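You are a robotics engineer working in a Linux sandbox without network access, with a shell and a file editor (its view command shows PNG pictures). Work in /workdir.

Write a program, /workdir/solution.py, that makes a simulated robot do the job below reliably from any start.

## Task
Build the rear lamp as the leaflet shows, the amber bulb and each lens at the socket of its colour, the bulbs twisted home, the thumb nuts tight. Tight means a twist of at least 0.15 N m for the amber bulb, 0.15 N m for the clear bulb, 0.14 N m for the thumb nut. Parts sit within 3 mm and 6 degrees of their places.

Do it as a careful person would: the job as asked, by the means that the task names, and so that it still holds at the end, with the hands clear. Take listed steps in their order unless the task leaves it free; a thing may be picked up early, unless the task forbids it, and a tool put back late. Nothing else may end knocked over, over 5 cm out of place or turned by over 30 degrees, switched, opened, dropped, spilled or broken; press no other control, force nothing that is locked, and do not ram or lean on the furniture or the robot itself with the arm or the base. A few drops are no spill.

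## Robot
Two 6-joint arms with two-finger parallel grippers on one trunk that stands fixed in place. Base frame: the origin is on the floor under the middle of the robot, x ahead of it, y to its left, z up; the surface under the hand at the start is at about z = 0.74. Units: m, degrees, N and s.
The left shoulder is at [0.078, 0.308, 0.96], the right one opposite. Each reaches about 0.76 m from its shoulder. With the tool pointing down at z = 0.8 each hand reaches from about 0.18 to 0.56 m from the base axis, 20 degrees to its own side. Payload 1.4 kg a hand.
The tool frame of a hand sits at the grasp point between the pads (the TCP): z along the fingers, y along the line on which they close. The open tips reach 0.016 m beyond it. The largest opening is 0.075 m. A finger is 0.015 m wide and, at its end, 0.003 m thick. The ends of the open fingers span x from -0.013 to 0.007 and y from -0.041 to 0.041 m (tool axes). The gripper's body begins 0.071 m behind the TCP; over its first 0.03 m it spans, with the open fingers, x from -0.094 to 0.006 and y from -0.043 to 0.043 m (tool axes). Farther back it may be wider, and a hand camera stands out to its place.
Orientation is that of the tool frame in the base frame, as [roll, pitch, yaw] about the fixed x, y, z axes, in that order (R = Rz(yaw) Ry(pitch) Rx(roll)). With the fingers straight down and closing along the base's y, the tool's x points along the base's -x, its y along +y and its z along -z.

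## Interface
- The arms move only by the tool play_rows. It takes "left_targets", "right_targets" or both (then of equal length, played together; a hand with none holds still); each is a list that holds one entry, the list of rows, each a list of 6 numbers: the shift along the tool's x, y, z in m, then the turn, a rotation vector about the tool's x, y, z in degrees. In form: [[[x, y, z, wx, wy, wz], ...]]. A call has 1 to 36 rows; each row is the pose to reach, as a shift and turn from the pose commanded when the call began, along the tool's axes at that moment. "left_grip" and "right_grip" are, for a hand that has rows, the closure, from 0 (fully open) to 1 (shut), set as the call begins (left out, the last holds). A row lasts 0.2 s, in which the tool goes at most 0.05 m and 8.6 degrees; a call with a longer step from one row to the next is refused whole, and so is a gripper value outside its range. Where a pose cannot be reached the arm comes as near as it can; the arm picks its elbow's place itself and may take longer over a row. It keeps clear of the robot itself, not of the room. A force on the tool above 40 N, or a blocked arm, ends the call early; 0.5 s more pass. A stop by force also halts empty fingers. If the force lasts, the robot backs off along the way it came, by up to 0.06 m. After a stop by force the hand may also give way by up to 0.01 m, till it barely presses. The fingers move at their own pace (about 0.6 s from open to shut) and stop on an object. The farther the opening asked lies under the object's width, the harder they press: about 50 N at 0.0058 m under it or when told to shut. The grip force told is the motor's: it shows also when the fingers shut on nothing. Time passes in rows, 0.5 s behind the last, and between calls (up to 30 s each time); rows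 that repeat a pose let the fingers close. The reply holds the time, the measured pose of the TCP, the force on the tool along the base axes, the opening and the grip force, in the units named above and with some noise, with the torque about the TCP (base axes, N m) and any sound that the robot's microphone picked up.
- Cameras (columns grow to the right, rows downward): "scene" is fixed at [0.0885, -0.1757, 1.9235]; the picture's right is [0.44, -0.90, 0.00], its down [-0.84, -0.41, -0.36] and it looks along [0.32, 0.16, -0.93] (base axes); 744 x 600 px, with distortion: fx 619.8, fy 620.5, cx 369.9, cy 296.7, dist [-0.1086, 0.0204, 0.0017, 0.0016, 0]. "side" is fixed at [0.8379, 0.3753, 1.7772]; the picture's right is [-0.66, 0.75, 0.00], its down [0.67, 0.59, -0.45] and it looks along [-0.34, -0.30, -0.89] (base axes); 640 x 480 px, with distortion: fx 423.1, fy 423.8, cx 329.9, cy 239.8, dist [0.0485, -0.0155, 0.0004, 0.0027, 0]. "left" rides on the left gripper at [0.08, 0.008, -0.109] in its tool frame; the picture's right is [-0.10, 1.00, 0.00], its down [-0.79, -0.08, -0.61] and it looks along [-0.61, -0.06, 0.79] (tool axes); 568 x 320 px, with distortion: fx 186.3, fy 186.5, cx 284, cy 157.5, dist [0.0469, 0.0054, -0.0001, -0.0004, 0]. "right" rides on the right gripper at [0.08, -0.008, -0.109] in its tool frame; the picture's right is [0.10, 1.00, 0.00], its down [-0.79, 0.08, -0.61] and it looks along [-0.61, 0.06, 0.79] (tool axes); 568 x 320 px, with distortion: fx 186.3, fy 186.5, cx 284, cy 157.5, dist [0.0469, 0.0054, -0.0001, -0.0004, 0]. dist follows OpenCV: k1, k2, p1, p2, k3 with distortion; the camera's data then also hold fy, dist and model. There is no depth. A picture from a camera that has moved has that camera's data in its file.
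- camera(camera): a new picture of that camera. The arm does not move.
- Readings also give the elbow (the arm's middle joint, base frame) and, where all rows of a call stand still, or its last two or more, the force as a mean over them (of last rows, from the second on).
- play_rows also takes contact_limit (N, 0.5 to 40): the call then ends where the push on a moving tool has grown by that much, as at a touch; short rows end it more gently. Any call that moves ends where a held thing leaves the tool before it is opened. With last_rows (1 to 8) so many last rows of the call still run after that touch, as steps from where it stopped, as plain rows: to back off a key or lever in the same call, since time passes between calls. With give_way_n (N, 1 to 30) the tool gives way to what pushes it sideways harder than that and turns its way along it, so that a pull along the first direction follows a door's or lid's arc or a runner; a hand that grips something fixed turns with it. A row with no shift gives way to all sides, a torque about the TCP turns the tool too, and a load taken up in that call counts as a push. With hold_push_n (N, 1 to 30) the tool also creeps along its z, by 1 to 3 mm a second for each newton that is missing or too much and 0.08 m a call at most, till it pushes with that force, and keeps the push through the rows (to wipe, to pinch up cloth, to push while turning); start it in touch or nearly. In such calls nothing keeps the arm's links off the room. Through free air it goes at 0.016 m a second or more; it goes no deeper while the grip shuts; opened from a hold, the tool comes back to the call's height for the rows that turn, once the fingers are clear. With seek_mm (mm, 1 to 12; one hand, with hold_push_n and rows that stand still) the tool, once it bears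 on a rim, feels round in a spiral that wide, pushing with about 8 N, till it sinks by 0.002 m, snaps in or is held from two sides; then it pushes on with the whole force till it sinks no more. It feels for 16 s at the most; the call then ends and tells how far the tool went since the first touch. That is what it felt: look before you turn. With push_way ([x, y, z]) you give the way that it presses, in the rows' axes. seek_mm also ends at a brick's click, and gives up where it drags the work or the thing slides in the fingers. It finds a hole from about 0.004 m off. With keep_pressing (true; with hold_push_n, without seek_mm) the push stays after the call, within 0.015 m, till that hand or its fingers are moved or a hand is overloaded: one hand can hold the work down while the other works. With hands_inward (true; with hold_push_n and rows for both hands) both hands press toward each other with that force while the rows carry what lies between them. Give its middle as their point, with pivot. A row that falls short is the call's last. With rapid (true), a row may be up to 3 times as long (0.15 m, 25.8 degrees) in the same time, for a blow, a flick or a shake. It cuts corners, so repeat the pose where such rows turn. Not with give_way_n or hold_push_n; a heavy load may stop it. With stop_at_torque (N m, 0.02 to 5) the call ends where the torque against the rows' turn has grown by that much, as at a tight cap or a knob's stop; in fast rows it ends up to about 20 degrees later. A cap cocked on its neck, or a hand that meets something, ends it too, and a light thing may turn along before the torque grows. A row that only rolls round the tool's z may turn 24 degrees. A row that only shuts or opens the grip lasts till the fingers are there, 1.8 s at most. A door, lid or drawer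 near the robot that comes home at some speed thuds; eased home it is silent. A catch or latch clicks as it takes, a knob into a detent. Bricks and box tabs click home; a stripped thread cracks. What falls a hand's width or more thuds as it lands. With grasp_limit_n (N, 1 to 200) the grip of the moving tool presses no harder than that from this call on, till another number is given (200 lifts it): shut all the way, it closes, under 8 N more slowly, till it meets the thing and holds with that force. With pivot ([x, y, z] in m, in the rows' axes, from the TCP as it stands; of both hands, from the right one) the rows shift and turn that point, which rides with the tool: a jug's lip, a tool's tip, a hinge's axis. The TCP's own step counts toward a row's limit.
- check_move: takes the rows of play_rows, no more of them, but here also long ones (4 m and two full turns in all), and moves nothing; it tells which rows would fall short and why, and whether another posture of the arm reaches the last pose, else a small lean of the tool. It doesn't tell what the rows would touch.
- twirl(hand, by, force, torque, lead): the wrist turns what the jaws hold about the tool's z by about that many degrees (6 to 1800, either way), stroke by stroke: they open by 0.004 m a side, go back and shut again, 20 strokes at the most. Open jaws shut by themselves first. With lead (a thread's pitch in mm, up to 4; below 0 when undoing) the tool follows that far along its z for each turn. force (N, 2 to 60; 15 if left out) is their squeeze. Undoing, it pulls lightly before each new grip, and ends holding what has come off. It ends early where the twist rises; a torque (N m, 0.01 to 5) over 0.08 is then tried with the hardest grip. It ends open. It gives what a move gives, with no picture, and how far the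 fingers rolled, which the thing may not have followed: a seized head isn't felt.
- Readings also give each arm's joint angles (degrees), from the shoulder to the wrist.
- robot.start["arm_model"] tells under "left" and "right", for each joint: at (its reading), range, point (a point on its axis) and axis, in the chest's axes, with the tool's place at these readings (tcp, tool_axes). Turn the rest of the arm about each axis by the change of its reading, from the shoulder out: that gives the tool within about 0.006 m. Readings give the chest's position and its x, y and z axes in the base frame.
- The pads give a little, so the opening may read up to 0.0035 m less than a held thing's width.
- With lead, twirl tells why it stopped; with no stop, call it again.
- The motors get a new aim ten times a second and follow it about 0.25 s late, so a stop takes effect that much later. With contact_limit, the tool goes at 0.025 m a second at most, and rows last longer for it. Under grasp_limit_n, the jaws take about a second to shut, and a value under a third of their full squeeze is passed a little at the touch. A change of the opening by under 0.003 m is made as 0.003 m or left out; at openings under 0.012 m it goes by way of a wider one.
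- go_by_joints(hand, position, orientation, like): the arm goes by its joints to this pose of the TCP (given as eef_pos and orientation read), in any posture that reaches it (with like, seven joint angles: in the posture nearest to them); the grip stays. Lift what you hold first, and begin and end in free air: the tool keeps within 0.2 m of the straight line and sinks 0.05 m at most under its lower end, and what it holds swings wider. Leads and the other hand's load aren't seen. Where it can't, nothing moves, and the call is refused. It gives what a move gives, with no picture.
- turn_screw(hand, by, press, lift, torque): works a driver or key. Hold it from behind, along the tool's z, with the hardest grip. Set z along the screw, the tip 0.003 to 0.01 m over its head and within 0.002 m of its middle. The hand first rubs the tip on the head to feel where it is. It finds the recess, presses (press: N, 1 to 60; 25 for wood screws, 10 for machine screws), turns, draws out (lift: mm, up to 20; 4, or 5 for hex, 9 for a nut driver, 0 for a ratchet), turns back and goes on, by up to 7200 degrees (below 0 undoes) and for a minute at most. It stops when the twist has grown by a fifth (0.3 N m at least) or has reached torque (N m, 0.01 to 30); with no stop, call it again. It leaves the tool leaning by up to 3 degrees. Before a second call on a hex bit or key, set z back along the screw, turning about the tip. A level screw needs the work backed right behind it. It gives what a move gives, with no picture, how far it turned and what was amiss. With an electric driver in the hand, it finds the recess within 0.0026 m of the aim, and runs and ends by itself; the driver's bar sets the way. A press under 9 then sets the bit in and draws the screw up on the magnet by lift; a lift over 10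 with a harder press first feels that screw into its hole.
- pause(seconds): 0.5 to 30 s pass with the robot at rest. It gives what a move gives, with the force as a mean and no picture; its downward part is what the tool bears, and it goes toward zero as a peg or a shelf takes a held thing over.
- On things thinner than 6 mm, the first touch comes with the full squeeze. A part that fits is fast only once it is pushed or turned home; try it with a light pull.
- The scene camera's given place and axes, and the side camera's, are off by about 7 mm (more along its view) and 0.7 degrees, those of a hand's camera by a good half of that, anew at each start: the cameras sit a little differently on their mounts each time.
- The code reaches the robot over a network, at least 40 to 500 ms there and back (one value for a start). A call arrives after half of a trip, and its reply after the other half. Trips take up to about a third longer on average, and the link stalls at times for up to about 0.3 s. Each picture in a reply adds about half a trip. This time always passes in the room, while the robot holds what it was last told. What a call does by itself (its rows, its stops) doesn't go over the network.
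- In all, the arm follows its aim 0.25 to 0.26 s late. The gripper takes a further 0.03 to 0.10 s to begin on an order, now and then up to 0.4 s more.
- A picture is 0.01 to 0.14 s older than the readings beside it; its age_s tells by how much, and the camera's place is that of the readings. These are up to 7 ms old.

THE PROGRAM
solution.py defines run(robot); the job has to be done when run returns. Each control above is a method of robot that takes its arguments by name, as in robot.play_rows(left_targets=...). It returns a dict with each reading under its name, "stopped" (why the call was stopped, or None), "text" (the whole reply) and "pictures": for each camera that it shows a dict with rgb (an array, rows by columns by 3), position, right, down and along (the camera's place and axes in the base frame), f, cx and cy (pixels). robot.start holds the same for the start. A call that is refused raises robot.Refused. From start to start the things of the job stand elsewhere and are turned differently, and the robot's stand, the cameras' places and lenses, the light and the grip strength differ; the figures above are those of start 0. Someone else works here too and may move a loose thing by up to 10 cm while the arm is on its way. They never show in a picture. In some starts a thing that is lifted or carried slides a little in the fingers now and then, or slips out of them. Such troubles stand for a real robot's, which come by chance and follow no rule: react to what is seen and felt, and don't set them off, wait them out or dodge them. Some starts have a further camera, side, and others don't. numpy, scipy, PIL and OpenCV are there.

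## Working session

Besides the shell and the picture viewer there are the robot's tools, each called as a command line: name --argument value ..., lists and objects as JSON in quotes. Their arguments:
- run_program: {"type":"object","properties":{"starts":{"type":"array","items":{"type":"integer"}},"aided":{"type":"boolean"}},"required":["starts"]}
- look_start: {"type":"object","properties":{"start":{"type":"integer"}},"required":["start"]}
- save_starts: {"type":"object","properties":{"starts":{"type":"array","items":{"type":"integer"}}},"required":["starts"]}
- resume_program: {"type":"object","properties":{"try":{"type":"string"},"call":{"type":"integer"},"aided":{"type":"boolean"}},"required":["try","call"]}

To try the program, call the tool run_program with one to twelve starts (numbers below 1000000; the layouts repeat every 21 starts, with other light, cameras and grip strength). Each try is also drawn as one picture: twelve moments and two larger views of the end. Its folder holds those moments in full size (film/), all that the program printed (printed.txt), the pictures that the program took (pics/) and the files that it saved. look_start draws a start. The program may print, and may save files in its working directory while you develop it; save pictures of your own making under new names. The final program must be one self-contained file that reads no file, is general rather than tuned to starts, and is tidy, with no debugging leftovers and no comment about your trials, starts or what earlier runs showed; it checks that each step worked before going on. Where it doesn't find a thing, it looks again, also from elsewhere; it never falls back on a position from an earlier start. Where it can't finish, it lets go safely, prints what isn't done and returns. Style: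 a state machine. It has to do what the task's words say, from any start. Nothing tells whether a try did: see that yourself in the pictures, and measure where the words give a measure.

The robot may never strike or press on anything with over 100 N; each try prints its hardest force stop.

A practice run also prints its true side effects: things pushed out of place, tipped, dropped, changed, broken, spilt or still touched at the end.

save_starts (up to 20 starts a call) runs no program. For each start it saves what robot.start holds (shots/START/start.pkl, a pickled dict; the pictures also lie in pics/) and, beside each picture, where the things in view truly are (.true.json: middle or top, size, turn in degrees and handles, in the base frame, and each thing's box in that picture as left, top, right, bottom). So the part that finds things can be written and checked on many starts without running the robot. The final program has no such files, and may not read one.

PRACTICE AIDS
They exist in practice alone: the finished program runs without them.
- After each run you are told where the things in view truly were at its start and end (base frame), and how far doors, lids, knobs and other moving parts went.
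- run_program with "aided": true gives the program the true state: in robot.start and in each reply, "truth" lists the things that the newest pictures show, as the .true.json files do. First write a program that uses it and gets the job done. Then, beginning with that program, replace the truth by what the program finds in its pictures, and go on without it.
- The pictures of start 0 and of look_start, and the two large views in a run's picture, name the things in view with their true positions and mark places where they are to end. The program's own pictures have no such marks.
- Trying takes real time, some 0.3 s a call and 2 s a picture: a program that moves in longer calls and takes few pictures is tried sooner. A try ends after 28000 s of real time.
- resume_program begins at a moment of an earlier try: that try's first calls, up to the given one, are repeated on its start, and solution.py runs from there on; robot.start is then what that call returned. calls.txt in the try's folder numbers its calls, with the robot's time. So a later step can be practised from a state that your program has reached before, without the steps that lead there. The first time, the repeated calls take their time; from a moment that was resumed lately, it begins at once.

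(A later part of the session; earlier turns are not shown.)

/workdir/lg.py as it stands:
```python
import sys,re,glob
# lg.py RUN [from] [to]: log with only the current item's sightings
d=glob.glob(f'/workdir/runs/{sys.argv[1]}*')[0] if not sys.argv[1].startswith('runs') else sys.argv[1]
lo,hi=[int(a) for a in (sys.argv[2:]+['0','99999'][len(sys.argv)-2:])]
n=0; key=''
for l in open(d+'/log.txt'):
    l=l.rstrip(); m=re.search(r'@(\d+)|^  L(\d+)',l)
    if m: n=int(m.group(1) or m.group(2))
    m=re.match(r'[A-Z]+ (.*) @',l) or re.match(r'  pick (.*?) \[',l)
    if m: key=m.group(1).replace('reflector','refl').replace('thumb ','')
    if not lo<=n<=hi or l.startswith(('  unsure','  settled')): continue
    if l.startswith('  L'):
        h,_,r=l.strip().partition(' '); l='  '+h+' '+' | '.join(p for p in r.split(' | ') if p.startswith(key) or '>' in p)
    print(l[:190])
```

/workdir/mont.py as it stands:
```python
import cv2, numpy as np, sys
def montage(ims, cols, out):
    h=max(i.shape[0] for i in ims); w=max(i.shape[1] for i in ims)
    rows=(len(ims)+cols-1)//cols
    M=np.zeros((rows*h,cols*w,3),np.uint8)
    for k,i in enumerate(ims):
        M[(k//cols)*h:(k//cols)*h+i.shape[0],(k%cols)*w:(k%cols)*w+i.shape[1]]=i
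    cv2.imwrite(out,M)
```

```bash
cd /workdir && cat src/p3_vision.py src/p4b_survey.py
```

```text
# ---------------------------------------------------------------- seeing

class View:
    """A picture with its camera. T is the best estimate of the camera's pose."""

    def __init__(self, picture):
        self.rgb = np.ascontiguousarray(picture["rgb"])
        self.height, self.width = self.rgb.shape[:2]
        self.focal = np.array([picture["f"], picture.get("fy", picture["f"])])
        self.centre = np.array([picture["cx"], picture["cy"]])
        self.dist = np.array(picture.get("dist", np.zeros(5)), float)
        u, _, v = np.linalg.svd(np.c_[picture["right"], picture["down"], picture["along"]])
        self.told = pose(u @ v, picture["position"])
        self.T = self.told
        self.blind = np.zeros((self.height, self.width), np.uint8)
        self.lab = cv2.cvtColor(self.rgb.astype(np.float32) / 255, cv2.COLOR_RGB2Lab)
        light, a, b = cv2.split(self.lab)
        value = self.rgb.max(2).astype(np.float32)
        # Scaled so that a plain edge steps by one or more.
        self.channels = np.stack([-light / 10, value / 25, -b / 9, (a + 0.6 * b) / 12, light / 8, a / 4, b / 4,
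                                  -b / (light + 16) / 0.05])
        self.slopes = {}

    def pixels(self, P):
        depth = np.maximum(P[..., 2], 1e-3)
        x, y = np.clip(P[..., 0] / depth, -2, 2), np.clip(P[..., 1] / depth, -2, 2)
        k1, k2, p1, p2, k3 = self.dist
        r2 = x * x + y * y
        f = 1 + r2 * (k1 + r2 * (k2 + r2 * k3))
        return np.stack([x * f + 2 * p1 * x * y + p2 * (r2 + 2 * x * x),
                         y * f + p1 * (r2 + 2 * y * y) + 2 * p2 * x * y], -1) * self.focal + self.centre

    def project(self, P):
        return self.pixels(apply(inv(self.T), P))

    def shows(self, P, border=3):
        """Whether points lie in the picture and clear of the gripper."""
        C = apply(inv(self.T), P)
        u = self.pixels(C)
        inside = (C[:, 2] > 0.02) & (u >= border).all(1) & (u < (self.width - border, self.height - border)).all(1)
        i = np.where(inside[:, None], u + 0.5, 0).astype(int)
        return inside & (self.blind[i[:, 1], i[:, 0]] == 0)

    def blank(self, P, margin):
        hull = cv2.convexHull(np.round(self.project(P)).astype(np.int32))
        cv2.fillConvexPoly(self.blind, hull, 1)
        cv2.polylines(self.blind, [hull], True, 1, 2 * margin + 1)

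    def against_bench(self):
        """How much lighter, redder and bluer each pixel is than the bench would be there."""
        r, g, b = cv2.split(np.log(cv2.GaussianBlur(self.rgb.astype(np.float32), (0, 0), 0.6) + 8))
        colour = np.dstack([(r + g + b) / 3, r - g, b - g])
        P = np.mgrid[0.36:0.75:0.01, -0.55:0.55:0.01, BENCH:1].reshape(3, -1).T
        column, row = np.round(np.vstack([self.project(P[self.shows(P)]), self.centre])).astype(int).T
        x, y = np.meshgrid(np.linspace(-1, 1, self.width), np.linspace(-1, 1, self.height))
        terms, samples = np.dstack([x ** 0, x, y, x * x, x * y, y * y]), colour[row, column]
        smooth = np.outer(np.eye(6)[0], np.median(samples, 0))
        for tolerance in (1.5, 1, 0.7):
            A, miss = terms[row, column], samples - terms[row, column] @ smooth
            plain = (np.abs(miss) / (0.12, 0.05, 0.05)).max(1) < tolerance
            smooth += np.linalg.solve(A[plain].T @ A[plain] + np.eye(6) / 10, A[plain].T @ miss[plain])
        return cv2.split((colour - terms @ smooth).astype(np.float32))

    def suits(self, tone, u):
        """How far the pixels u may lie inside an edge of a tone."""
        if tone == BLUE:
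            return ramp(sample(self.channels[2], u), 0.6, 1.2)
        return ramp(sample(self.against_bench[2], u), 0.0, 0.035) if tone == GREY else 1

    def slope(self, blur):
        """Gradients of the channels, scaled so that a step of one gives one at any blur."""
        if blur not in self.slopes:
            soft = np.stack([cv2.GaussianBlur(t, (0, 0), blur) for t in self.channels])
            self.slopes[blur] = np.stack(np.gradient(soft, axis=(2, 1)), -1) * np.float32(2.5 * np.hypot(blur, 1))
        return self.slopes[blur]


def sample(image, u):
    return map_coordinates(image, [u[..., 1], u[..., 0]], order=1, mode="nearest")


def edge_step(tone, steps):
    return norm(steps, axis=0) if tone == ANY else np.max(steps, axis=0)


class Contour:
    """The visible edges of a set of pieces at the pose T: where they fall in the picture, and how they move.
    The pieces after the first are details, and count less."""

    def __init__(self, view, pieces, T, others=()):
        eye = view.T[:3, 3]
        placed = [(shape, T @ offset) for shape, offset in pieces]
        found = []
        for i, (shape, A) in enumerate(placed):
            E, R = shape.edges(apply(inv(A), eye)), A[:3, :3].T
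            found.append(np.c_[apply(A, E[:, :3]), E[:, 3:6] @ R, E[:, 6:9] @ R, E[:, 9], np.full(len(E), 0.4 if i else 1)])
        E = np.vstack(found)
        E = E[view.shows(E[:, :3])]
        E = E[~hidden(E[:, :3], eye, [piece for piece in placed if not piece[0].clear] + list(others))]
        self.points, self.tone = E[:, :3], E[:, 9].astype(int)
        self.at = view.project(self.points)
        step = view.project(self.points + E[:, 3:6]) - self.at
        normal = unit(np.c_[step[:, 1], -step[:, 0]])
        outward = view.project(self.points + E[:, 6:9] * 1e-4) - self.at
        self.normal = normal * np.sign((normal * outward).sum(1))[:, None]
        self.weight = np.minimum(norm(step, axis=1) / 2, 3) * E[:, 10]
        self.tolerance = np.maximum(0.8, 0.45 * MM * view.focal[0] / norm(self.points - eye, axis=1))
        slide = np.stack([view.project(self.points + e * 1e-5) - self.at for e in np.eye(3)], -1) / 1e-5
        self.flow = np.concatenate([slide, np.cross((self.points - T[:3, 3])[:, None], slide)], -1)

    def match(self, view, reach):
        """For each point, the distance along its normal to the best edge, and whether there is one."""
        s = np.arange(-reach - 1, reach + 1.01, 0.5)
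        along = np.c_[-self.normal[:, 1], self.normal[:, 0]]
        X = (self.at[:, None, None] + s[:, None, None] * self.normal[:, None, None]
             + np.array([-0.8, 0, 0.8])[:, None] * along[:, None, None])
        steps = np.zeros((len(X), len(s) - 4))
        for tone in np.unique(self.tone):
            rows = self.tone == tone
            v = np.array([sample(view.channels[c], X[rows]) for c in CHANNELS[tone]]).mean(-1)
            steps[rows] = edge_step(tone, v[..., :-4] - v[..., 4:]) * view.suits(tone, X[rows, :-4, 1])
        s = s[2:-2]
        peaks = np.zeros(steps.shape, bool)
        peaks[:, 1:-1] = (steps[:, 1:-1] >= steps[:, :-2]) & (steps[:, 1:-1] > steps[:, 2:])
        merit = np.where(peaks, np.sqrt(np.maximum(steps, 0)) * np.exp(-0.5 * (s / reach) ** 2), 0)
        k, i = np.clip(merit.argmax(1), 1, len(s) - 2), np.arange(len(X))
        before, best, after = steps[i, k - 1], steps[i, k], steps[i, k + 1]
        fine = np.clip(0.5 * (before - after) / np.minimum(before - 2 * best + after, -1e-6), -0.5, 0.5)
        return s[k] + 0.5 * fine, (merit.max(1) > 0) & (best > 0.3)


def hidden(P, eye, placed):
    """Which points are hidden from the eye by the placed shapes."""
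    sight = unit(eye - P)
    out = np.zeros(len(P), bool)
    for shape, A in placed:
        to_centre = apply(A, shape.centre) - P
        nearest = (to_centre * sight).sum(1)
        i = np.nonzero(~out & (norm(np.cross(to_centre, sight), axis=1) < shape.radius) & (nearest > -shape.radius))[0]
        if len(i):
            first = np.maximum(nearest[i] - shape.radius, 2 * MM)
            t = first[:, None] + np.arange(0, 2 * shape.radius, 2.5 * MM)
            inside = shape.distance(apply(inv(A), P[i, None] + t[..., None] * sight[i, None])) < -0.3 * MM
            out[i] = (inside & (t < norm(eye - P[i], axis=1)[:, None])).any(1)
    return out


def coarse_search(view, contour, cov):
    """Tries a grid of poses over the ways in which the contour is most unsure; gives the best and the grid's step."""
    pick = np.linspace(0, len(contour.at) - 1, min(len(contour.at), 110)).astype(int)
    at, normal, weight, tone = (a[pick] for a in (contour.at, contour.normal, contour.weight, contour.tone))
    root = np.linalg.cholesky(cov + 1e-14 * np.eye(6))
    flow = contour.flow[pick] @ root
    across = np.einsum("nk,nkj->nj", normal, flow) * np.sqrt(weight / weight.sum())[:, None]
    _, sizes, ways = np.linalg.svd(across, full_matrices=False)
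    step = 1.0
    while np.prod(2 * np.floor(3 * sizes / step) + 1) > 12000:
        step *= 1.2
    axes = [np.arange(-n, n + 1) * step / max(size, 1e-9) for size, n in zip(sizes, np.floor(3 * sizes / step))]
    grid = np.stack(np.meshgrid(*axes), -1).reshape(-1, 6)
    grid = grid[norm(grid, axis=1) < 3.6] @ ways
    u = np.round(at + np.einsum("nkj,gj->gnk", flow, grid)).astype(int)
    x, y = np.clip(u[..., 0], 0, view.width - 1), np.clip(u[..., 1], 0, view.height - 1)
    slopes = view.slope(float(np.ceil(step * 1.4) / 2))
    fall = np.zeros(x.shape)
    for kind in np.unique(tone):
        rows = tone == kind
        steps = [-(slopes[c, y[:, rows], x[:, rows]] * normal[rows]).sum(-1) for c in CHANNELS[kind]]
        fall[:, rows] = np.clip(edge_step(kind, steps), -0.3, 4) * view.suits(kind, u[:, rows] - normal[rows] * (1 + step))
    merit = np.where(view.blind[y, x] | (x != u[..., 0]) | (y != u[..., 1]), 0.2, fall / (1 + np.abs(fall)))
    score = merit @ weight / weight.sum() - 0.004 * (grid ** 2).sum(1)
    return root @ grid[score.argmax()], step


CHANCE_FIT, LEAST_EVIDENCE = 0.35, 14


class Sighting:
    """A pose fitted to a picture. fit is the share of the visible contour that lies on edges, and surprise is
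    the square of how far the pose lies from the expected one, in standard deviations."""

    def __init__(self, T, information=None, fit=0.0, length=0.0, surprise=0.0):
        self.T, self.information, self.fit, self.length, self.surprise = T, information, fit, length, surprise

    def good(self, fit, length=10):
        return self.fit >= fit and self.length >= length

    def evidence(self, least_fit, handicap=0.0):
        """How much more of its contour lies on edges than would by chance."""
        return (self.fit - CHANCE_FIT - handicap) * self.length - self.surprise / 2 if self.good(least_fit) else -np.inf


def locate(view, pieces, T0, cov, others=(), size_doubt=1e-4):
    """Fits the pieces, expected at T0 with the covariance cov, to the edges of the picture."""
    T, step, window = T0, 1.0, cov
    for _ in range(2):
        contour = Contour(view, pieces, T, others)
        if len(contour.at) < 8:
            return Sighting(T0)
        d, step = coarse_search(view, contour, window)
        T = moved(T, d)
        if step < 1.5:
            break
        across = np.einsum("nk,nkj->nj", contour.normal, contour.flow)
        window = np.linalg.inv(np.linalg.inv(cov) + across.T @ across / len(across) / (1.5 * step) ** 2)
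    # Two more unknowns: by how many pixels the whole outline looks fatter than it is, and by what share larger.
    prior = np.diag(np.r_[np.zeros(6), 1 / 0.25 ** 2, 1 / size_doubt ** 2])
    prior[:6, :6] = np.linalg.inv(cov)
    looks = np.zeros(2)
    for reach in (max(3.0, 2 * round(step)), 2.5, 2.0, 2.0):
        contour = Contour(view, pieces, T, others)
        if len(contour.at) < 8:
            return Sighting(T0)
        miss, found = contour.match(view, reach)
        J = np.einsum("nk,nkj->nj", contour.normal, contour.flow)
        J = np.c_[J, np.ones(len(J)), (J[:, :3] * (contour.points - contour.points.mean(0))).sum(1)]
        length = contour.weight.sum()
        trust = contour.weight * found * min(1, 40 / length) / 0.35 ** 2
        x, start = np.r_[np.zeros(6), looks], np.r_[gap(T0, T), 0, 0]
        for _ in range(6):
            w = trust / (1 + ((miss - J @ x) / (reach / 4)) ** 2)
            data = J.T @ (J * w[:, None])
            x = np.linalg.solve(data + prior, J.T @ (w * miss) - prior @ start)
        T, looks = moved(T, x[:6]), x[6:]
    information = data[:6, :6] - data[:6, 6:] @ np.linalg.solve((data + prior)[6:, 6:], data[6:, :6])
    fit = contour.weight[found & (np.abs(miss - J @ x) < contour.tolerance)].sum() / length
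    return Sighting(T, information, fit, length, gap(T0, T) @ prior[:6, :6] @ gap(T0, T))


# ---------------------------------------------------------------- what is known

class Belief:
    """One Kalman filter over the errors of both arms, of the cameras and of the places of all things."""

    def __init__(self):
        self.cov = np.zeros((0, 0))
        self.slots = {}

    def reset(self, owner, cov):
        if owner not in self.slots:
            self.slots[owner] = slice(len(self.cov), len(self.cov) + len(cov))
            self.cov = np.pad(self.cov, (0, len(cov)))
        s = self.slots[owner]
        self.cov[s], self.cov[:, s] = 0, 0
        self.cov[s, s] = cov

    def loosen(self, owner, cov):
        self.cov[self.slots[owner], self.slots[owner]] += cov

    def fade(self, owner, keep, variance):
        s = self.slots[owner]
        self.cov[s] *= keep[:, None]
        self.cov[:, s] *= keep
        self.loosen(owner, np.diag((1 - keep ** 2) * variance))

    def rows(self, blocks):
        H = np.zeros((len(blocks[0][1]), len(self.cov)))
        for owner, block in blocks:
            H[:, self.slots[owner]] += block
        return H

    def expected(self, blocks):
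        """Covariance of an apparent pose that hangs on the given (owner, Jacobian) blocks."""
        H = self.rows(blocks)
        return H @ self.cov @ H.T + spread(0.15, 0.15, 0.1, 0.1)

    def learn(self, blocks, residual, information):
        """Moves all owners until residual() is gone, and takes in what the picture told."""
        weigh = np.linalg.inv(self.expected(blocks))
        link = self.cov @ self.rows(blocks).T
        for _ in range(2):
            change = link @ weigh @ residual()
            for owner, s in self.slots.items():
                owner.nudge(change[s])
        self.cov -= link @ (weigh - weigh @ np.linalg.inv(weigh + information) @ weigh) @ link.T
        self.cov = (self.cov + self.cov.T) / 2


class Thing:
    """A rigid set of (shape, offset) pieces. It rides on its parent (an arm or a thing), if it has one."""

    def __init__(self, belief, name, shape, extras=()):
        self.belief, self.name, self.shape, self.extras = belief, name, shape, list(extras)
        self.put(np.eye(4), np.zeros((6, 6)))

    def put(self, T, cov, parent=None):
        self.parent, self.local = parent, T if parent is None else inv(parent.T) @ T
        self.belief.reset(self, self.axes().T @ cov @ self.axes())

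    def loosen(self, cov):
        self.belief.loosen(self, self.axes().T @ cov @ self.axes())

    def nudge(self, d):
        self.local = moved(self.local, d)

    def axes(self):
        return np.eye(6) if self.parent is None else np.kron(np.eye(2), self.parent.T[:3, :3])

    @property
    def T(self):
        return self.local if self.parent is None else self.parent.T @ self.local

    def blocks(self):
        """How its pose hangs on the unknowns of the belief."""
        if self.parent is None:
            return [(self, self.axes())]
        carry = lever(self.T[:3, 3] - self.parent.T[:3, 3])
        return [(self, self.axes())] + [(owner, carry @ block) for owner, block in self.parent.blocks()]

    def pieces(self):
        return [(self.shape, np.eye(4))] + self.extras

    def features(self):
        """The pieces by which it is found in a picture."""
        return self.pieces()

    def placed(self):
        T = self.T
        return [(shape, T @ offset) for shape, offset in self.pieces()]

    def cloud(self):
        return np.vstack([apply(A, shape.cloud) for shape, A in self.placed()])

    def distance_to(self, T):
        """How far its points would move at most, were it at T."""
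        return norm(apply(T, self.shape.cloud) - apply(self.T, self.shape.cloud), axis=1).max()

    def middle(self):
        return apply(self.T, self.shape.centre)


# ---------------------------------------------------------------- finding things on the bench

class Overview:
    """Tells the stuffs in a picture by their colour against the bench, and finds things by their plan."""
    NEAR, REACHED, FAR, WIDE = 0.15, 0.83, 0.95, 0.8

    def __init__(self, view):
        self.view = view
        light, red, blue = view.against_bench
        grey = ramp(blue, 0.015, 0.05) * ramp(np.abs(red), 0.25, 0.12)
        self.stuffs = {
            "bench": ramp(np.abs(light), 0.35, 0.25) * ramp(np.hypot(red, blue), 0.08, 0.05),
            "black": ramp(light, -0.4, -0.65) * grey,
            "blue": ramp(red, -0.3, -0.6) * ramp(blue, 0.25, 0.45),
            "grey": grey * ramp(light, -0.7, -0.45),
            "clear": grey * ramp(light, -0.3, -0.12),
            "wood": ramp(red, 0.08, 0.15) * ramp(red, 0.45, 0.35) * ramp(blue, -0.15, -0.25),
            "amber": ramp(red, 0.33, 0.42) * ramp(blue, -0.45, -0.65),
            "red": ramp(red, 0.5, 0.8) * ramp(blue, -0.6, -0.3),
            "chrome": np.maximum(ramp(light, -0.25, -0.45), grey * ramp(light, 0, -0.2))
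                      * ramp(blue, -0.3, -0.15) * ramp(np.abs(red), 0.35, 0.2)}
        self.stuffs["other"] = 1 - self.stuffs["bench"]
        self.free = self.tops = 1 - view.blind

    def grid(self, step, height):
        x, y = np.meshgrid(np.arange(self.NEAR, self.FAR, step), np.arange(-self.WIDE, self.WIDE, step), indexing="ij")
        return np.dstack([x, y, np.full_like(x, BENCH + height)])

    def sample(self, stuff, P):
        u = self.view.project(P).astype(np.float32)
        return cv2.remap(self.stuffs[stuff] * self.free, u[..., 0], u[..., 1], cv2.INTER_LINEAR)

    def mean(self, stuff, P, places):
        """The share of a stuff at the points P of a thing, for each of its places x, y, yaw."""
        u = self.view.project(at_places(P, places)).astype(np.float32)
        return cv2.remap(self.stuffs[stuff], u[..., 0], u[..., 1], cv2.INTER_LINEAR).mean(1)

    def bench_edges(self):
        """The x of the bench's front, and the y of its right and its left end."""
        P = self.grid(2 * MM, 0)
        xs, ys, bench = P[:, 0, 0], P[0, :, 1], self.sample("bench", P)
        front = xs[np.argmax(cv2.blur(bench[:, np.abs(ys) < 0.45], (1, 3)).mean(1) > 0.4)]
        inside = ys[bench[(xs > front) & (xs < front + 0.4)].mean(0) > 0.4]
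        return front, inside[0], inside[-1]

    def cover(self, P, margin=1, inside=True):
        """Rules out the part of the picture that the points span, or all but that part."""
        hull = cv2.convexHull(np.round(self.view.project(P)).astype(np.int32))
        mask = cv2.polylines(cv2.fillConvexPoly(np.zeros_like(self.free), hull, 1), [hull], True, 1, 2 * margin + 1)
        self.free = self.free * (mask != inside)

    def find(self, stuff, shape, poses, height, allowed=None):
        """The best score for the section of a shape at a height, in one of the poses about the origin, and its pose."""
        long = shape.radius > 0.08
        step = 4 * MM if long else 2 * MM
        P = self.grid(step, height)
        plan, n = self.sample(stuff, P), int((shape.radius + 0.02) / step)
        x, y = np.mgrid[-n:n + 1, -n:n + 1] * step
        barred = P[..., 0] > self.REACHED if allowed is None else ~allowed(P)
        found = []
        for T in poses:
            local = apply(inv(T), np.dstack([x, y, np.full_like(x, BENCH + height)]))
            d = shape.distance(local)
            within, around = d < -0.5 * MM, (d > 3 * MM) & (d < 10 * MM)
            ends = np.abs(local[..., 0]) > shape.half[0] - shape.corner / 2 if long else x > 0
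            kernel = within / within.sum() - sum(side / side.sum() for side in (around & ends, around & ~ends)) / 2
            score = np.where(barred, -1, cv2.filter2D(plan, -1, kernel, borderType=cv2.BORDER_REPLICATE))
            i = np.unravel_index(score.argmax(), score.shape)
            found.append((score[i], shift(*P[i][:2]) @ T))
        return max(found, key=lambda option: option[0])
```

```bash
cd /workdir && python3 lg.py runs/069_start5 | head -80; ls runs/069_start5 | head -60
```

```text
START  @0 t0
CALIBRATE  @6 t10
  survey scene [ 344. -674.  530.] leaflet  | housing e[13,-8,0] | seal e[15,-7,0] | bezel e[9,-10,0] | reflector block  | bulb block  | red lens e[8,-6,0] | amber lens e[6,-4,0] | clear len
  L10 housing 0.93/322e[7,-6,0]
  L12 housing 0.93/250e[5,-6,0]
  L14 seal 0.97/417e[6,-3,0]
  L16 seal 0.95/353e[5,-2,0]
  L20 housing 0.94/218e[3,-2,0]
  L22 housing 0.90/264e[3,-2,0]
  L24 bezel 0.86/373e[2,-5,0]
  L26 bezel 0.89/374e[2,-5,0]
  survey scene [ 334. -668.  536.] leaflet  | housing e[3,-2,0] | seal e[4,0,0] | bezel e[2,-5,0] | reflector block  | bulb block  | red lens e[0,-2,0] | amber lens e[-1,1,0] | clear lens e[
SURVEY  @28 t58
INSPECT housing @28 t58
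  L31 housing 0.96/217e[3,-2,0]
INSPECT clear lens @31 t65
  L33 clear lens 0.86~0.86/127e[2,-3,0]
INSPECT red lens @33 t68
  L35 red lens 0.86~0.86/143e[3,-3,0]
INSPECT amber lens @35 t70
  L37 amber lens 0.88~0.88/124e[5,-2,0]
INSPECT bezel @37 t72
  L39 bezel 0.85~0.85/344e[3,-2,0]
INSPECT reflector @39 t75
  L45 refl 0.57>0.68/161e[5,-1,-2]t0/2
INSPECT clear bulb @45 t89
  L47 clear bulb 0.56>0.60/68e[1,-1,0]
INSPECT amber bulb @47 t94
  L49 amber bulb 0.79~0.82/52e[3,-2,0]t82/82
INSPECT clear bulb @49 t100
  L51 clear bulb 0.70~0.70/73e[1,-2,0]t82/82
INSPECT reflector @51 t102
  L53 refl 0.59~0.59/259e[1,0,0]
INSPECT reflector @53 t108
  L55 refl 0.59~0.62/207e[2,0,0]
INSPECT seal @55 t112
  L57 seal 0.95/442e[3,1,0]
HAUL reflector @57 t116
  L62 
  L69 
HAUL reflector @69 t133
  L72 
  L79 
HAUL reflector @79 t147
  pick red lens [ 437.3 -276.6  759. ] right cost 0.6 lean 0 pitch 0 -> [ 424. -438.  740.]
  L84 red lens 0.87/151e[7,-1,0]
  L86 red lens 0.78~0.77/174e[7,-1,0]
  shut 57.5 23.2 z27
  L91 red lens 0.86/119e[6,-2,0]
  L93 red lens 0.83/117e[7,-1,1]t1/1
  release red lens off [0.  0.  1.6] tilt 0.5 F [ 1.  -1.   4.9]
  L97 red lens 0.84~0.84/151e[7,-4,0]
HAUL reflector @97 t178
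  pull -0.138 [ -51.8 -193.2]
  L101 
  shut 5.2 20.5 z54
INSPECT housing @109 t201
  L112 housing 0.95/242e[6,-5,0]
HAUL reflector @112 t204
  pull 0.138 [-141.4  141.4]
  L116 
  shut 5.1 20.4 z53
INSPECT housing @124 t225
  L127 housing 0.97/288e[5,-6,0]
HAUL reflector @127 t229
FETCH reflector @127 t229
  pick reflector [463.3 422.  755.8] left cost 1.8 lean 5 pitch 5 -> [408.2   2.8 750.9]
  L133 refl 0.65/93e[0,-2,0] | refl 0.55~0.55/241e[-1,-3,0]
  L135 refl? 0.62/82e[-1,-2,0] | refl 0.60~0.63/256e[-1,-2,0]
  shut 52.3 49.7 z40
  L141 refl 0.67/207e[-3,-1,1]t1/1
FIT reflector @141 t259
  L143 refl 0.65/208e[4,-6,0]
  L145 refl? 0.55/135e[4,-3,-2]t0/2 | refl 0.51~0.51/209e[3,-6,0]t1/1
  L151 refl? 0.62/139e[4,-3,-2]t0/2 | refl 0.52~0.51/210e[2,-6,1]t2/0
  L159 refl 0.63/142e[3,-3,-1] | refl 0.55~0.54/209e[2,-5,1]t2/1
  release reflector off [ 0.2 -0.4  1.6] tilt 0.5 F [ 0.  -0.2  4. ]
CHECK reflector @165 t306
  seated 0.82 d0.9 [-0.6 -0.2  0.4] t1
  astray 0.83 d11.2 [3.6 4.2 8.1] t2
L_10.jpg
L_101.jpg
L_112.jpg
L_116.jpg
L_12.jpg
L_127.jpg
L_133.jpg
L_135.jpg
L_14.jpg
L_141.jpg
L_143.jpg
L_145.jpg
L_151.jpg
L_159.jpg
L_16.jpg
L_170.jpg
L_173.jpg
L_175.jpg
L_180.jpg
L_182.jpg
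L_184.jpg
L_193.jpg
L_196.jpg
L_198.jpg
L_20.jpg
L_203.jpg
L_205.jpg
L_207.jpg
L_219.jpg
L_22.jpg
L_222.jpg
L_224.jpg
L_229.jpg
L_231.jpg
L_233.jpg
L_24.jpg
L_246.jpg
L_248.jpg
L_26.jpg
L_265.jpg
L_267.jpg
L_272.jpg
L_274.jpg
L_278.jpg
L_280.jpg
L_282.jpg
L_287.jpg
L_290.jpg
L_292.jpg
L_300.jpg
L_302.jpg
L_31.jpg
L_317.jpg
L_319.jpg
L_325.jpg
L_327.jpg
L_33.jpg
L_331.jpg
L_333.jpg
L_335.jpg
```

```bash
cd /workdir && python3 ml.py runs/069_start5 57 62 69 72 79 && cat ml.py && grep -n "" runs/069_start5/calls.txt | sed -n 55,82p | cut -c1-160; python3 lg.py runs/069_start5 440 900 | cut -c1-150 | head -50
```

```text
import sys,glob,cv2,numpy as np
from mont import montage
d=sys.argv[1]
if not d.startswith('runs'): d=sorted(glob.glob('runs/%s*'%('' if d=='-' else d.zfill(3))))[-1]
a=sys.argv[2:]; crop=None
if a and ',' in a[0]: crop=list(map(int,a[0].split(','))); a=a[1:]
ims=[]
for n in a:
    im=cv2.imread(f'{d}/L_{n}.jpg')
    if crop: im=im[crop[1]:crop[3],crop[0]:crop[2]].copy()
    cv2.putText(im,n,(5,20),0,.7,(0,255,255),2); ims.append(im)
w=ims[0].shape[1]; cols=max(1,min(len(ims),1800//w)); 
while len(ims)%cols: ims.append(0*ims[0])
cv2.imwrite('v/m.jpg',np.vstack([np.hstack(ims[i:i+cols]) for i in range(0,len(ims),cols)]),[1,90])
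55:55 112.1 s camera
56:56 116.3 s play_rows
57:57 116.4 s camera
58:58 118.1 s play_rows
59:59 119.7 s play_rows
60:60 119.9 s camera
61:61 121.5 s pause
62:62 121.6 s camera
63:63 124.0 s play_rows
64:64 126.6 s play_rows
65:65 127.8 s play_rows
66:66 129.8 s play_rows
67:67 131.1 s play_rows
68:68 132.8 s play_rows
69:69 132.9 s camera
70:70 134.6 s play_rows
71:71 136.2 s play_rows
72:72 136.3 s camera
73:73 138.5 s play_rows
74:74 141.1 s play_rows
75:75 142.3 s play_rows
76:76 144.3 s play_rows
77:77 145.7 s play_rows
78:78 147.1 s play_rows
79:79 147.1 s camera
80:80 154.2 s play_rows
81:81 157.6 s play_rows
82:82 158.4 s play_rows
```

```bash
cd /workdir && cat src/p6a_plan.py
```

```text
# ---------------------------------------------------------------- planning the hands' work

RAISE = rad([0, -10, 0, 10, 0, 0])
FOLDED = rad([0, 5, 95, 80, 0, 0])
UNSTRETCHED = rad([0, 0, 12, 0, 0, 0])
HOPELESS = 18
# The corner of the robot's own deck, and balls about the hand (place in the tool frame, radius) that must clear it.
DECK = np.array([0.154, 0.45, 0.852])
HAND_BALLS = np.array([(-44, 0, -166, 65), (-44, 0, -120, 70), (-44, 50, -85, 60), (-44, -50, -85, 60),
                       (85, 0, -118, 48), (0, 40, 0, 46), (0, -40, 0, 46)]) * MM

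# How a part gets from one pose to another: the spin leaves it alike, and the grip is laid on that.
Transfer = collections.namedtuple("Transfer", "cost arm grip spin opening goal")


def posture_cost(arm, T, spare=rad(4)):
    """Grows as the posture for a tool pose, true or as read, nears the end of a joint or the deck; infinite beyond."""
    q, true = arm.reading_for(T), inverse(arm.hand, T)
    room = np.minimum(np.minimum(q, true) - JOINT_LOW - UNSTRETCHED, JOINT_HIGH - np.maximum(q, true))
    cost = (np.maximum(1 - room / rad(20), 0) ** 2).sum(-1) * 2.5 + 0.05 * q[..., 5] ** 2
    balls = np.swapaxes(T[..., :3, :3] @ HAND_BALLS[:, :3].T + T[..., :3, 3:], -1, -2)
    balls[..., 1] = np.abs(balls[..., 1])
    deck = (norm(np.maximum(balls - DECK, 0), axis=-1) - HAND_BALLS[:, 3]).min(-1)
    return np.where((room.min(-1) > spare) & (deck > -0.01), cost + 4 * ramp(deck, 0.025, -0.01), np.inf)


def sight_slope(arm, T):
    """The upward part of the way from a hand's camera to its fingertips; a flat view tells little of distances."""
    return T[..., 2, :3] @ -unit(arm.mount[:3, 3])


def outward(arm, T):
    return unit((T[..., :3, 3] - ARM_BASE[arm.hand]) * (1, 1, 0))


def clumsiness(arm, T):
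    """A cost on tool poses that are bad for fine work: with a flat view, or with no reach to spare."""
    farther = T.copy()
    farther[..., :3, 3] += 0.015 * outward(arm, T)
    return 7 * ramp(sight_slope(arm, T), -0.42, -0.12) + 5 * np.isinf(posture_cost(arm, farther, 0))


class Floor:
    """A map of how far each point of the bench lies from the given sets of points."""
    STEP, CORNER, SIZE = 4 * MM, np.array([0.0, -0.9]), (275, 450)

    def __init__(self, clouds):
        empty = np.ones(self.SIZE, np.uint8)
        for P in clouds:
            cv2.fillConvexPoly(empty, cv2.convexHull(self.cells(P)[:, ::-1].astype(np.int32)), 0)
        self.distance = cv2.distanceTransform(empty, cv2.DIST_L2, 5) * self.STEP

    def cells(self, P):
        return np.clip(np.round((P[..., :2] - self.CORNER) / self.STEP).astype(int), 0, np.array(self.SIZE) - 1)

    def room(self, P):
        i = self.cells(P)
        return self.distance[i[..., 0], i[..., 1]]


class Holds:
    """The least cost of each arm and grip on a part at one pose. Crowding is added only where it comes to matter."""

    def __init__(self, planner, part, T, at_seat=False):
        self.planner, self.T, self.spin = planner, T, {}
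        self.opening = part.release if at_seat or planner.lenient else part.opening
        self.poses = T @ part.spins @ np.array([grip.tool for grip in part.grips])[:, None]
        self.strain = np.array([planner.strain(arm, self.poses) + planner.shyness(arm, self.poses)
                                + (clumsiness(arm, self.poses) if at_seat else 0) for arm in planner.world.arms])
        self.cost = self.strain.min(-1)

    def work_out(self, hold):
        if hold not in self.spin:
            self.cost[hold], self.spin[hold] = self.planner.roomiest(self.poses[hold[1]], self.strain[hold], self.opening)


class Planner:
    """Finds grips and ways that the arms can reach, and that keep clear of all things but the ignored ones.
    Plans keep a margin, which a lenient planner uses up when a part sits in the fingers otherwise than planned."""

    def __init__(self, world, *ignore, lenient=False):
        self.world, self.things, self.lenient = world, world.things(*ignore), lenient
        self.slack, self.spare = (3 * MM, 0.0) if lenient else (0.0, rad(4))
        self.solids = [(shape, inv(A), apply(A, shape.centre), apply(A, shape.cloud)[:, 2].max())
                       for thing in self.things for shape, A in thing.placed()]

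    def clearance(self, P, enough=0.02):
        least = min(enough, P[:, 2].min() - BENCH)
        middle = P.mean(0)
        extent = norm(P - middle, axis=1).max()
        for shape, to_shape, centre, top in self.solids:
            if norm(centre - middle) < extent + shape.radius + least:
                near = P[P[:, 2] < top + least]
                if len(near):
                    least = min(least, shape.distance(apply(to_shape, near)).min())
        return least

    def crowding(self, T, opening):
        """Grows as the gripper at T nears things; infinite if it would touch."""
        cloud = gripper_cloud(round(opening / MM))
        ends = cloud[:, 2] > -0.02
        tips = self.clearance(apply(T, cloud[ends]))
        rest = self.clearance(apply(T, cloud[~ends])) if tips + self.slack > 0.5 * MM else 0
        return np.exp(-tips / (3 * MM)) * 3 + np.exp(-rest / (6 * MM)) * 6 if rest + self.slack > 5 * MM else np.inf

    def strain(self, arm, poses):
        """The cost of coming straight down to each of the tool's poses; a flat view of the fingertips adds to it."""
        cost = np.maximum(*(posture_cost(arm, shift(z=z) @ poses, self.spare) for z in (0, 0.05)))
        cost = cost + 4 * ramp(sight_slope(arm, poses), -0.15, 0.2)
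        return np.where(poses[..., 2, 2] < -0.3, cost, np.inf)

    def shyness(self, arm, poses):
        """A cost on poses like those in which this arm has met with trouble."""
        return sum(3 * np.exp(-(norm(poses[..., :3, 3] - T[:3, 3], axis=-1) / 0.08) ** 2
                              - (norm(poses[..., :3, :3] - T[:3, :3], axis=(-2, -1)) / 0.5) ** 2)
                   for unlucky, T in self.world.mishaps if unlucky is arm)

    def roomiest(self, poses, strain, opening):
        """The least sum of strain and crowding among the tool's poses, and its index."""
        best = (np.inf, 0)
        for i in np.argsort(strain):
            if strain[i] >= min(best[0], HOPELESS):
                break
            best = min(best, (strain[i] + self.crowding(poses[i], opening), i))
        return best

    def cheapest(self, arm, poses, opening):
        return self.roomiest(poses, self.strain(arm, poses) + self.shyness(arm, poses), opening)

    def join(self, part, start, goal, limit):
        """The cheapest way to carry a part between two sets of holds in one grip, or None."""
        while True:
            costs = start.cost + goal.cost + [grip.cost for grip in part.grips]
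            hold = np.unravel_index(costs.argmin(), costs.shape)
            if costs[hold] >= limit:
                return None
            if hold in start.spin and hold in goal.spin:
                arm, grip, spin = self.world.arms[hold[0]], part.grips[hold[1]], part.spins[start.spin[hold]]
                return Transfer(costs[hold], arm, grip, spin, start.opening, goal.T)
            (goal if hold in start.spin else start).work_out(hold)

    def transfer(self, part, goal, limit=HOPELESS):
        return self.join(part, Holds(self, part, part.T), Holds(self, part, goal, at_seat=True), limit)

    def free_spots(self, part, keep_out=()):
        """Places where a part may be put down, each with its cost, handy and roomy ones first."""
        front, right, left = self.world.edges
        P = np.stack(np.meshgrid(np.arange(front + 0.05, 0.66, 0.01), np.arange(right + 0.06, left - 0.06, 0.01)), -1)
        P = P.reshape(-1, 2)
        room = Floor([t.cloud() for t in self.things] + list(keep_out)).room(P) - part.shape.radius
        reach = np.min([norm(P - base[:2], axis=1) for base in ARM_BASE.values()], 0)
        cost = np.where(room > 8 * MM, 5 * np.exp(-room / (15 * MM)), np.inf) + 2 * ramp(P[:, 0] - front, 0.09, 0.04)
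        rank, found = cost + 20 * np.maximum(reach - 0.44, 0), []
        while rank.min() < np.inf and len(found) < 30:
            i = rank.argmin()
            found.append((cost[i], P[i]))
            rank[norm(P - P[i], axis=1) < 0.055] = np.inf
        return found

    def relay(self, part, goal=None, keep_out=(), onward=HOPELESS):
        """The cheapest way to put a part down at a free spot from which it can go on to the goal, or else be righted,
        for less than the cost onward; or None."""
        start, end = Holds(self, part, part.T), goal is not None and Holds(self, part, goal, at_seat=True)
        if not self.join(part, start, start, 2 * HOPELESS) or end and not self.join(part, end, end, 2 * onward):
            return None
        best, limit = None, 2 * HOPELESS
        for cost, (x, y) in self.free_spots(part, keep_out):
            for T in part.set_downs(x, y):
                between, left = Holds(self, part, T), limit - cost - 3 * norm(part.middle()[:2] - (x, y))
                first = self.join(part, start, between, min(left, HOPELESS))
                second = first and self.join(part, between, end or Holds(self, part, part.righted(T)),
                                             min(left - first.cost, onward))
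                if second:
                    best, limit = first, limit - left + first.cost + second.cost
        return best

    def viewpoint(self, point, distance, turn=0.0, arms=None):
        """An arm and a tool pose from which its camera has a good view of a point."""
        options = []
        for arm in arms or self.world.arms:
            towards = heading(point - ARM_BASE[arm.hand])
            for lean, more, share in itertools.product((0, 15, 30, 45), (0, 0.04, 0.1, 0.2), (1, 0.5)):
                T = pose(pointing_down(towards + turn * share, rad(lean), towards), point) @ shift(z=-distance - more)
                options.append((posture_cost(arm, T) + (lean / 35) ** 2 + 40 * more + (1 - share)
                                + 3 * norm(point - ARM_BASE[arm.hand]), arm, T))
        for cost, arm, T in sorted(options, key=lambda option: option[0]):
            if cost < np.inf and self.clearance(apply(T, gripper_cloud(75)), 0.03) >= min(0.03, distance / 4):
                return arm, T
        raise Trouble("there is no good view")

    def stroke(self, part, axis):
        """An arm, a pitch and the yaws between which it can best turn a part about an upright axis."""
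        best = (0, None)
        for pitch, arm in itertools.product((0, 8, 15, 25), self.world.arms):
            yaws = heading(axis[:3, 3] - ARM_BASE[arm.hand]) + rad(np.arange(110, -111, -10))
            poses = np.array([axis @ part.turn_grip(pitch, yaw) for yaw in yaws])
            strain = self.strain(arm, poses)
            able = [s < 1.5 and self.crowding(T, part.turn_opening) < 3 for s, T in zip(strain, poses)]
            for works, run in itertools.groupby(range(len(yaws)), able.__getitem__):
                run = list(run)
                merit = (len(run) - 2) / (1 + pitch / 15) / (1 + strain[run].mean()) if works else 0
                if merit > best[0]:
                    best = merit, (arm, pitch, yaws[run[0]], yaws[run[-1]])
        return best[1]

    def route(self, arm, goal):
        """Postures that lead to the readings goal over all things."""
        cloud = gripper_cloud(round(arm.width / MM))
        if arm.held:
            cloud = np.vstack([cloud, apply(inv(arm.T), arm.held.cloud())])

        def room(q):
            return self.clearance(apply(arm.tool_at(q), cloud), 0.025)

        wanted, tried = min(room(arm.q), room(goal)) - 3 * MM, []
        for k in (0, 0.5, 1, 1.5, 2.2, 3):
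            stops = [np.clip(q + k * RAISE, JOINT_LOW, JOINT_HIGH) for q in (arm.q, goal)] * (k > 0)
            stops = [arm.q] + stops + [goal]
            rooms = [room(a + t * (b - a)) - (wanted if norm(b - a) < 0.5 else max(wanted, 0.02 * np.sin(np.pi * t)))
                     for a, b in itertools.pairwise(stops) for t in np.linspace(0, 1, int(norm(b - a) / 0.07) + 2)]
            tried.append((min(rooms), stops[1:]))
            if min(rooms) >= 0:
                break
        return max(tried, key=lambda way: way[0])[1]
```

View /workdir/v/m.jpg

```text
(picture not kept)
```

```bash
cd /workdir && ls runs/069_start5/film | head -20; grep -n "FETCH seal" runs/069_start5/log.txt | head -3;  python3 lg.py runs/069_start5 340 480 | cut -c1-150 | tail -30; cat exp/dev.py
```

```text
00_0s.png
01_24s.png
02_58s.png
03_81s.png
04_124s.png
05_158s.png
06_222s.png
07_283s.png
08_397s.png
09_504s.png
10_655s.png
11_713s.png
201:FETCH seal @370 t679
210:FETCH seal @380 t700
217:FETCH seal @384 t707
  L356 
  L358 
  shut 24.1 50.4 z60
  torque 3 6 6 8 17 17 19 36 w 24.1 turned 94
FETCH seal @370 t679
  ** fetch: there is no way to bring the seal to its seat
RECOVER seal @370 t679
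SURVEY seal @372 t682
INSPECT housing @372 t682
  L375 housing 0.89~0.89/447e[5,-5,0]
INSPECT seal @375 t685
  L380 seal 0.95/427e[2,-2,0]
HAUL seal @380 t700
FETCH seal @380 t700
  ** fetch: there is no way to bring the seal to its seat
RECOVER seal @380 t700
SURVEY seal @382 t703
INSPECT seal @382 t703
  L384 seal 0.90~0.92/332e[2,-2,0]
HAUL seal @384 t707
FETCH seal @384 t707
  ** fetch: there is no way to bring the seal to its seat
RECOVER seal @384 t707
SURVEY seal @386 t710
INSPECT seal @386 t710
  L388 seal 0.93/450e[2,-2,0]
HAUL seal @388 t713
FETCH seal @388 t713
  ** fetch: there is no way to bring the seal to its seat
END RECOVER calls 388 t 713.0 real 529 cpu 84 setbacks 16
import pickle,sys,types,time,os,traceback
np.set_printoptions(precision=1,suppress=True,linewidth=250)
LOG=open('log.txt','w')
def say(*a): print(*a,file=LOG,flush=True)
sys.modules['sol']=types.ModuleType('sol')
for _k,_v in list(globals().items()):
    if isinstance(_v,type) and _v.__module__ in(__name__,'builtins','__main__') and _k[0]!='_':
        try: _v.__module__='sol'; setattr(sys.modules['sol'],_k,_v)
        except TypeError: pass
class Counting:
    def __init__(s,robot,n=0): s.r,s.n,s.start,s.Refused,s.truth,s.t,s.last=robot,n,robot.start,robot.Refused,[],0,None
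    def __getattr__(s,k):
        if k.startswith('_'): raise AttributeError(k)
        f=getattr(s.r,k)
        def g(**kw):
            s.n+=1; r=f(**kw); s.t=r.get('time_s',s.t); s.last=r
            if k=='camera': s.truth=r.get('truth') or []
            elif JOB[0] and JOB[0].hands.arm:
                h=JOB[0].hands.arm.hand; fr=sys._getframe(1); names=[]
                while fr and len(names)<9: names.append(fr.f_code.co_name); fr=fr.f_back
                PEND.append((s.n,h,[x for x in names if x not in('g','play','follow')][:2]))
            for l in r['text'].split('\n'):
                if 'sound' in l or 'heard' in l or 'out of reach' in l: say('  !!',s.n,l[:160])
            return r
        return g
RB=[None]; JOB=[None]; PEND=[]; TR=open('trace.txt','w')
TN={'housing':'lamp housing','seal':'blue seal','bezel':'chrome bezel','reflector':'reflector bowl'}
def true_of(t):
    c=[u for u in RB[0].truth if u['name']==TN.get(t.name,t.name)]
    return min(c,key=lambda u:norm(u['centre']-t.middle())) if c else None
def terr(t):
    u=true_of(t)
    if not u: return ''
    c=np.array(u['centre'])
    if t.name=='housing': y=rad(u['yaw']); c=c+.007*np.array([np.sin(y),-np.cos(y),0]); c[2]=t.middle()[2]
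    return f"e{np.round((t.middle()-c)*1e3).astype(int).tolist()}".replace(' ','')+(f"t{u['tilt']:.0f}/{deg(tilt_of(t.T)):.0f}" if u['tilt'] or tilt_of(t.T)>.03 else '')
def overlay(view,sets,k=2):
    im=cv2.resize((255*(view.rgb[...,::-1]/255.)**0.75).astype(np.uint8),None,fx=k,fy=k,interpolation=cv2.INTER_CUBIC)
    for pts,col in sets:
        for u in pts: cv2.circle(im,tuple(np.round((u+0.5)*k-0.5).astype(int)),0,col,-1)
    return im
SEEN=[]
def flush():
    if not SEEN: return
    view=SEEN[0][0]; best={}
    for v,t,s,st,at,took in SEEN: best.setdefault(t,[]).append((s,st,at,took))
    o=[]; marks=[]
    for t,l in best.items():
        k=next((e for e in l if e[3]),None); e=k or max(l,key=lambda e:e[0].fit)
        o.append(f"{t.name.replace('reflector','refl').replace('thumb ','')}{'' if k else '?'} {l[0][0].fit:.2f}"+(f">{e[0].fit:.2f}" if e is not l[0] else f"~{max(x[0].fit for x in l[1:]):.2f}" if len(l)>1 else '')+f"/{e[0].length:.0f}{terr(t)}"); marks.append((e[2],(0,255,0) if k else (0,0,255)))
    say(f'  L{view.n}',' | '.join(o)); cv2.imwrite(f'L_{view.n}.jpg',overlay(view,marks),[1,92]); SEEN.clear()
def wrap_(cls,name,after=None,before=None):
    f=getattr(cls,name)
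    def g(self,*a,**k):
        if before: before(self,*a,**k)
        r=f(self,*a,**k)
        if after: after(r,self,*a,**k)
        return r
    setattr(cls,name,g)
def _pic(v,W,eye):
    v.n=RB[0].n
wrap_(World,'picture',_pic,lambda *a:flush())
wrap_(World,'sight',lambda s,W,a,v,t,st=None:SEEN.append([v,t,s,st,Contour(v,t.features(),s.T,[p for u in W.things(t) for p in u.placed()]).at,False]))
def _took(r,W,eye,v,t,s):
    for e in SEEN:
        if e[2] is s: e[5]=True
wrap_(World,'take_in',_took)
wrap_(Arm,'play',None,lambda *a,**k:flush())
def _rd(r,a,reply):
    if PEND and JOB[0]:
        n,h,names=PEND.pop(); PEND.clear(); H=JOB[0].world.housing
        print(n,h[0],*names,'tcp',(a.T[:3,3]-(0,0,BENCH))*1e3,'inH',apply(inv(H.T),(a.held.T if a.held else a.T)[:3,3])*1e3,'lag',deg(a.aim-a.q) if 0 else '','w',round(a.width*1e3,1),a.squeeze,a.force,round(a.moment[2],2),file=TR,flush=True)
wrap_(Arm,'read',_rd)
wrap_(World,'survey',lambda r,W,eye:say('  survey',getattr(eye,'name',None) or eye.hand,np.array(W.edges)*1e3,' | '.join(f"{t.name} {'LOST' if t.status==0 else terr(t)}" for t in W.items if t.status<2)))
def _chk(s,W,a,v,t,st=None):
    if sys._getframe(2).f_code.co_name=='check': say(f"  {'astray' if st else 'seated'} {s.fit:.2f} d{t.distance_to(s.T)*1e3:.1f} {(inv(t.T)@s.T)[:3,3]*1e3} t{deg(tilt_of(inv(t.T)@s.T)):.0f}")
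_s=World.sight
def _sight(W,a,v,t,st=None):
    s=_s(W,a,v,t,st)
    if sys._getframe(1).f_code.co_name=='check': say(f"  {'astray' if st else 'seated'} {s.fit:.2f} d{t.distance_to(s.T)*1e3:.1f} {(inv(t.T)@s.T)[:3,3]*1e3} t{deg(tilt_of(inv(t.T)@s.T)):.0f}")
    return s
World.sight=_sight
wrap_(Hands,'press',lambda r,H,p,pt,off:say('  pressed',off*1e3,r,'h %.1f'%((apply(H._low,TIP)[:,2].min()-apply(p.T,pt)[2])*1e3)))
wrap_(Hands,'rise',None,lambda H,*a:setattr(H,'_low',H.arm.T))
wrap_(Arm,'shut',lambda r,a,f:say(f'  shut {a.width*1e3:.1f} {a.squeeze} z{a.T[2,3]*1e3-740:.0f}'))
def _pick(H,p,w):
    T=p.T@w.spin@w.grip.tool; say(f'  pick {p.name} {p.middle()*1e3} {w.arm.hand} cost {w.cost:.1f} lean {deg(np.arccos(-T[2,2])):.0f} pitch {deg(np.arccos(-w.grip.tool[2,2])):.0f} -> {w.goal[:3,3]*1e3}')
wrap_(Hands,'pick_up',None,_pick)
def _uw(r,W,p,o):
    a=p.parent; s=unit((p.T[:3,3]-a.camera(a.errors)[:3,3])); carry=lever(p.T[:3,3]-o.T[:3,3]); cov=W.belief.expected(p.blocks()+[(w,-carry@b) for w,b in o.blocks()])
    say('  unsure',np.sqrt(np.diag(r.T@cov[:2,:2]@r))*1e3,'z %.1f'%(np.sqrt(cov[2,2])*1e3),'major',round(deg(heading(r[:,0]))),'sight',round(deg(heading(s))),round(s[2],2),'tool y',round(deg(heading(a.T[:3,1]))))
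wrap_(World,'unsure_ways',_uw)
wrap_(Hands,'pull',None,lambda H,s,p:say('  pull',s,p*1e3))
wrap_(Hands,'stir',None,lambda H,T,r:say('  stir',gap(T,H.arm.T)[:3]*1e3,H.arm.force))
def _rel(H,T,cov,parent=None):
    p=H.arm.held; say('  release',p.name,'off',(inv(T)@p.T)[:3,3]*1e3,'tilt',round(deg(tilt_of(inv(T)@p.T)),1),'F',H.arm.force)
wrap_(Hands,'let_go',None,_rel)
wrap_(Arm,'settle',lambda r,a,T,*t:say('  settled',gap(T,a.T)[:3]*1e3,RB[0].n-a._n),lambda a,T,*t:setattr(a,'_n',RB[0].n))
TQ=[]
def _fol(r,a,path,free=True):
    if sys._getframe(2).f_code.co_name=='swing':
        if not free or len(path)<3: TQ.append(round(a.moment[2]*100))
def _opn(a,w):
    if TQ: say('  torque',*TQ,'w',round(a.width*1e3,1),'turned',round(JOB[0].item.turned)); TQ.clear()
wrap_(Arm,'follow',_fol); wrap_(Arm,'open',None,_opn)
wrap_(Hands,'turn_home',None,lambda H,p,a,pit,f,l:say('  turn',p.name,a.hand,pit,round(deg(f)),round(deg(l))))
_print=print
def print(*a,**k):
    if 'file' in k: return _print(*a,**k)
    flush(); say('  **',*a); a[0].startswith(('The lamp','Not done')) and _print(*a)
def save(J,state):
    r=RB[0]; eyes=J.world.arms+J.world.cameras
    for e in eyes: e.robot=None
    pickle.dump((J,state.name,r.n),open(f'ck_{r.n}.pkl','wb'))
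    for e in eyes: e.robot=r
def upgrade(J):
    w=J.world; b=Belief(); w.__dict__.setdefault('mishaps',[]); J.__dict__.setdefault('fits_left',0); J.__dict__.setdefault('count',0)
    for t in w.items:
        if not isinstance(t,Block):
            f=type(t)(b,t.colour) if hasattr(t,'colour') else type(t)(b); t.shape,t.extras=f.shape,f.extras
            if 'details' in f.__dict__: t.details=f.details
    for t in w.blocks+list(w.rests.values()):
        for sh,_ in t.pieces(): sh.clear=False; sh.seen_from=0; sh.covered=False
def load(robot,path):
    J,state,n=pickle.load(open(path,'rb')); RB[0]=Counting(robot,n)
    for e in J.world.arms+J.world.cameras: e.robot=RB[0]
    for a in J.world.arms: a.aim_known=a.aim_known
    upgrade(J); JOB[0]=J; return J,State[state]
def drive(J,state,until=lambda J,s:False):
    t0=time.time()
    try:
        while state is not State.END and not until(J,state):
            if state is not State.CHOOSE: save(J,state); say(f'{state.name} {J.item.name if J.item else ""} @{RB[0].n} t{RB[0].t:.0f}')
            state=J.step(state); flush()
    except Exception:
        say(traceback.format_exc()); _print(traceback.format_exc()[-600:])
    say('END',state.name,'calls',RB[0].n,'t',RB[0].t,'real',round(time.time()-t0),'cpu',round(time.process_time()),'setbacks',J.setbacks); _print('setbacks',J.setbacks)
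def run(robot):
    RB[0]=Counting(robot); JOB[0]=J=Job(RB[0]); drive(J,State.START,UNTIL)
UNTIL=lambda J,s:RB[0].n>2600 or J.setbacks>14
```

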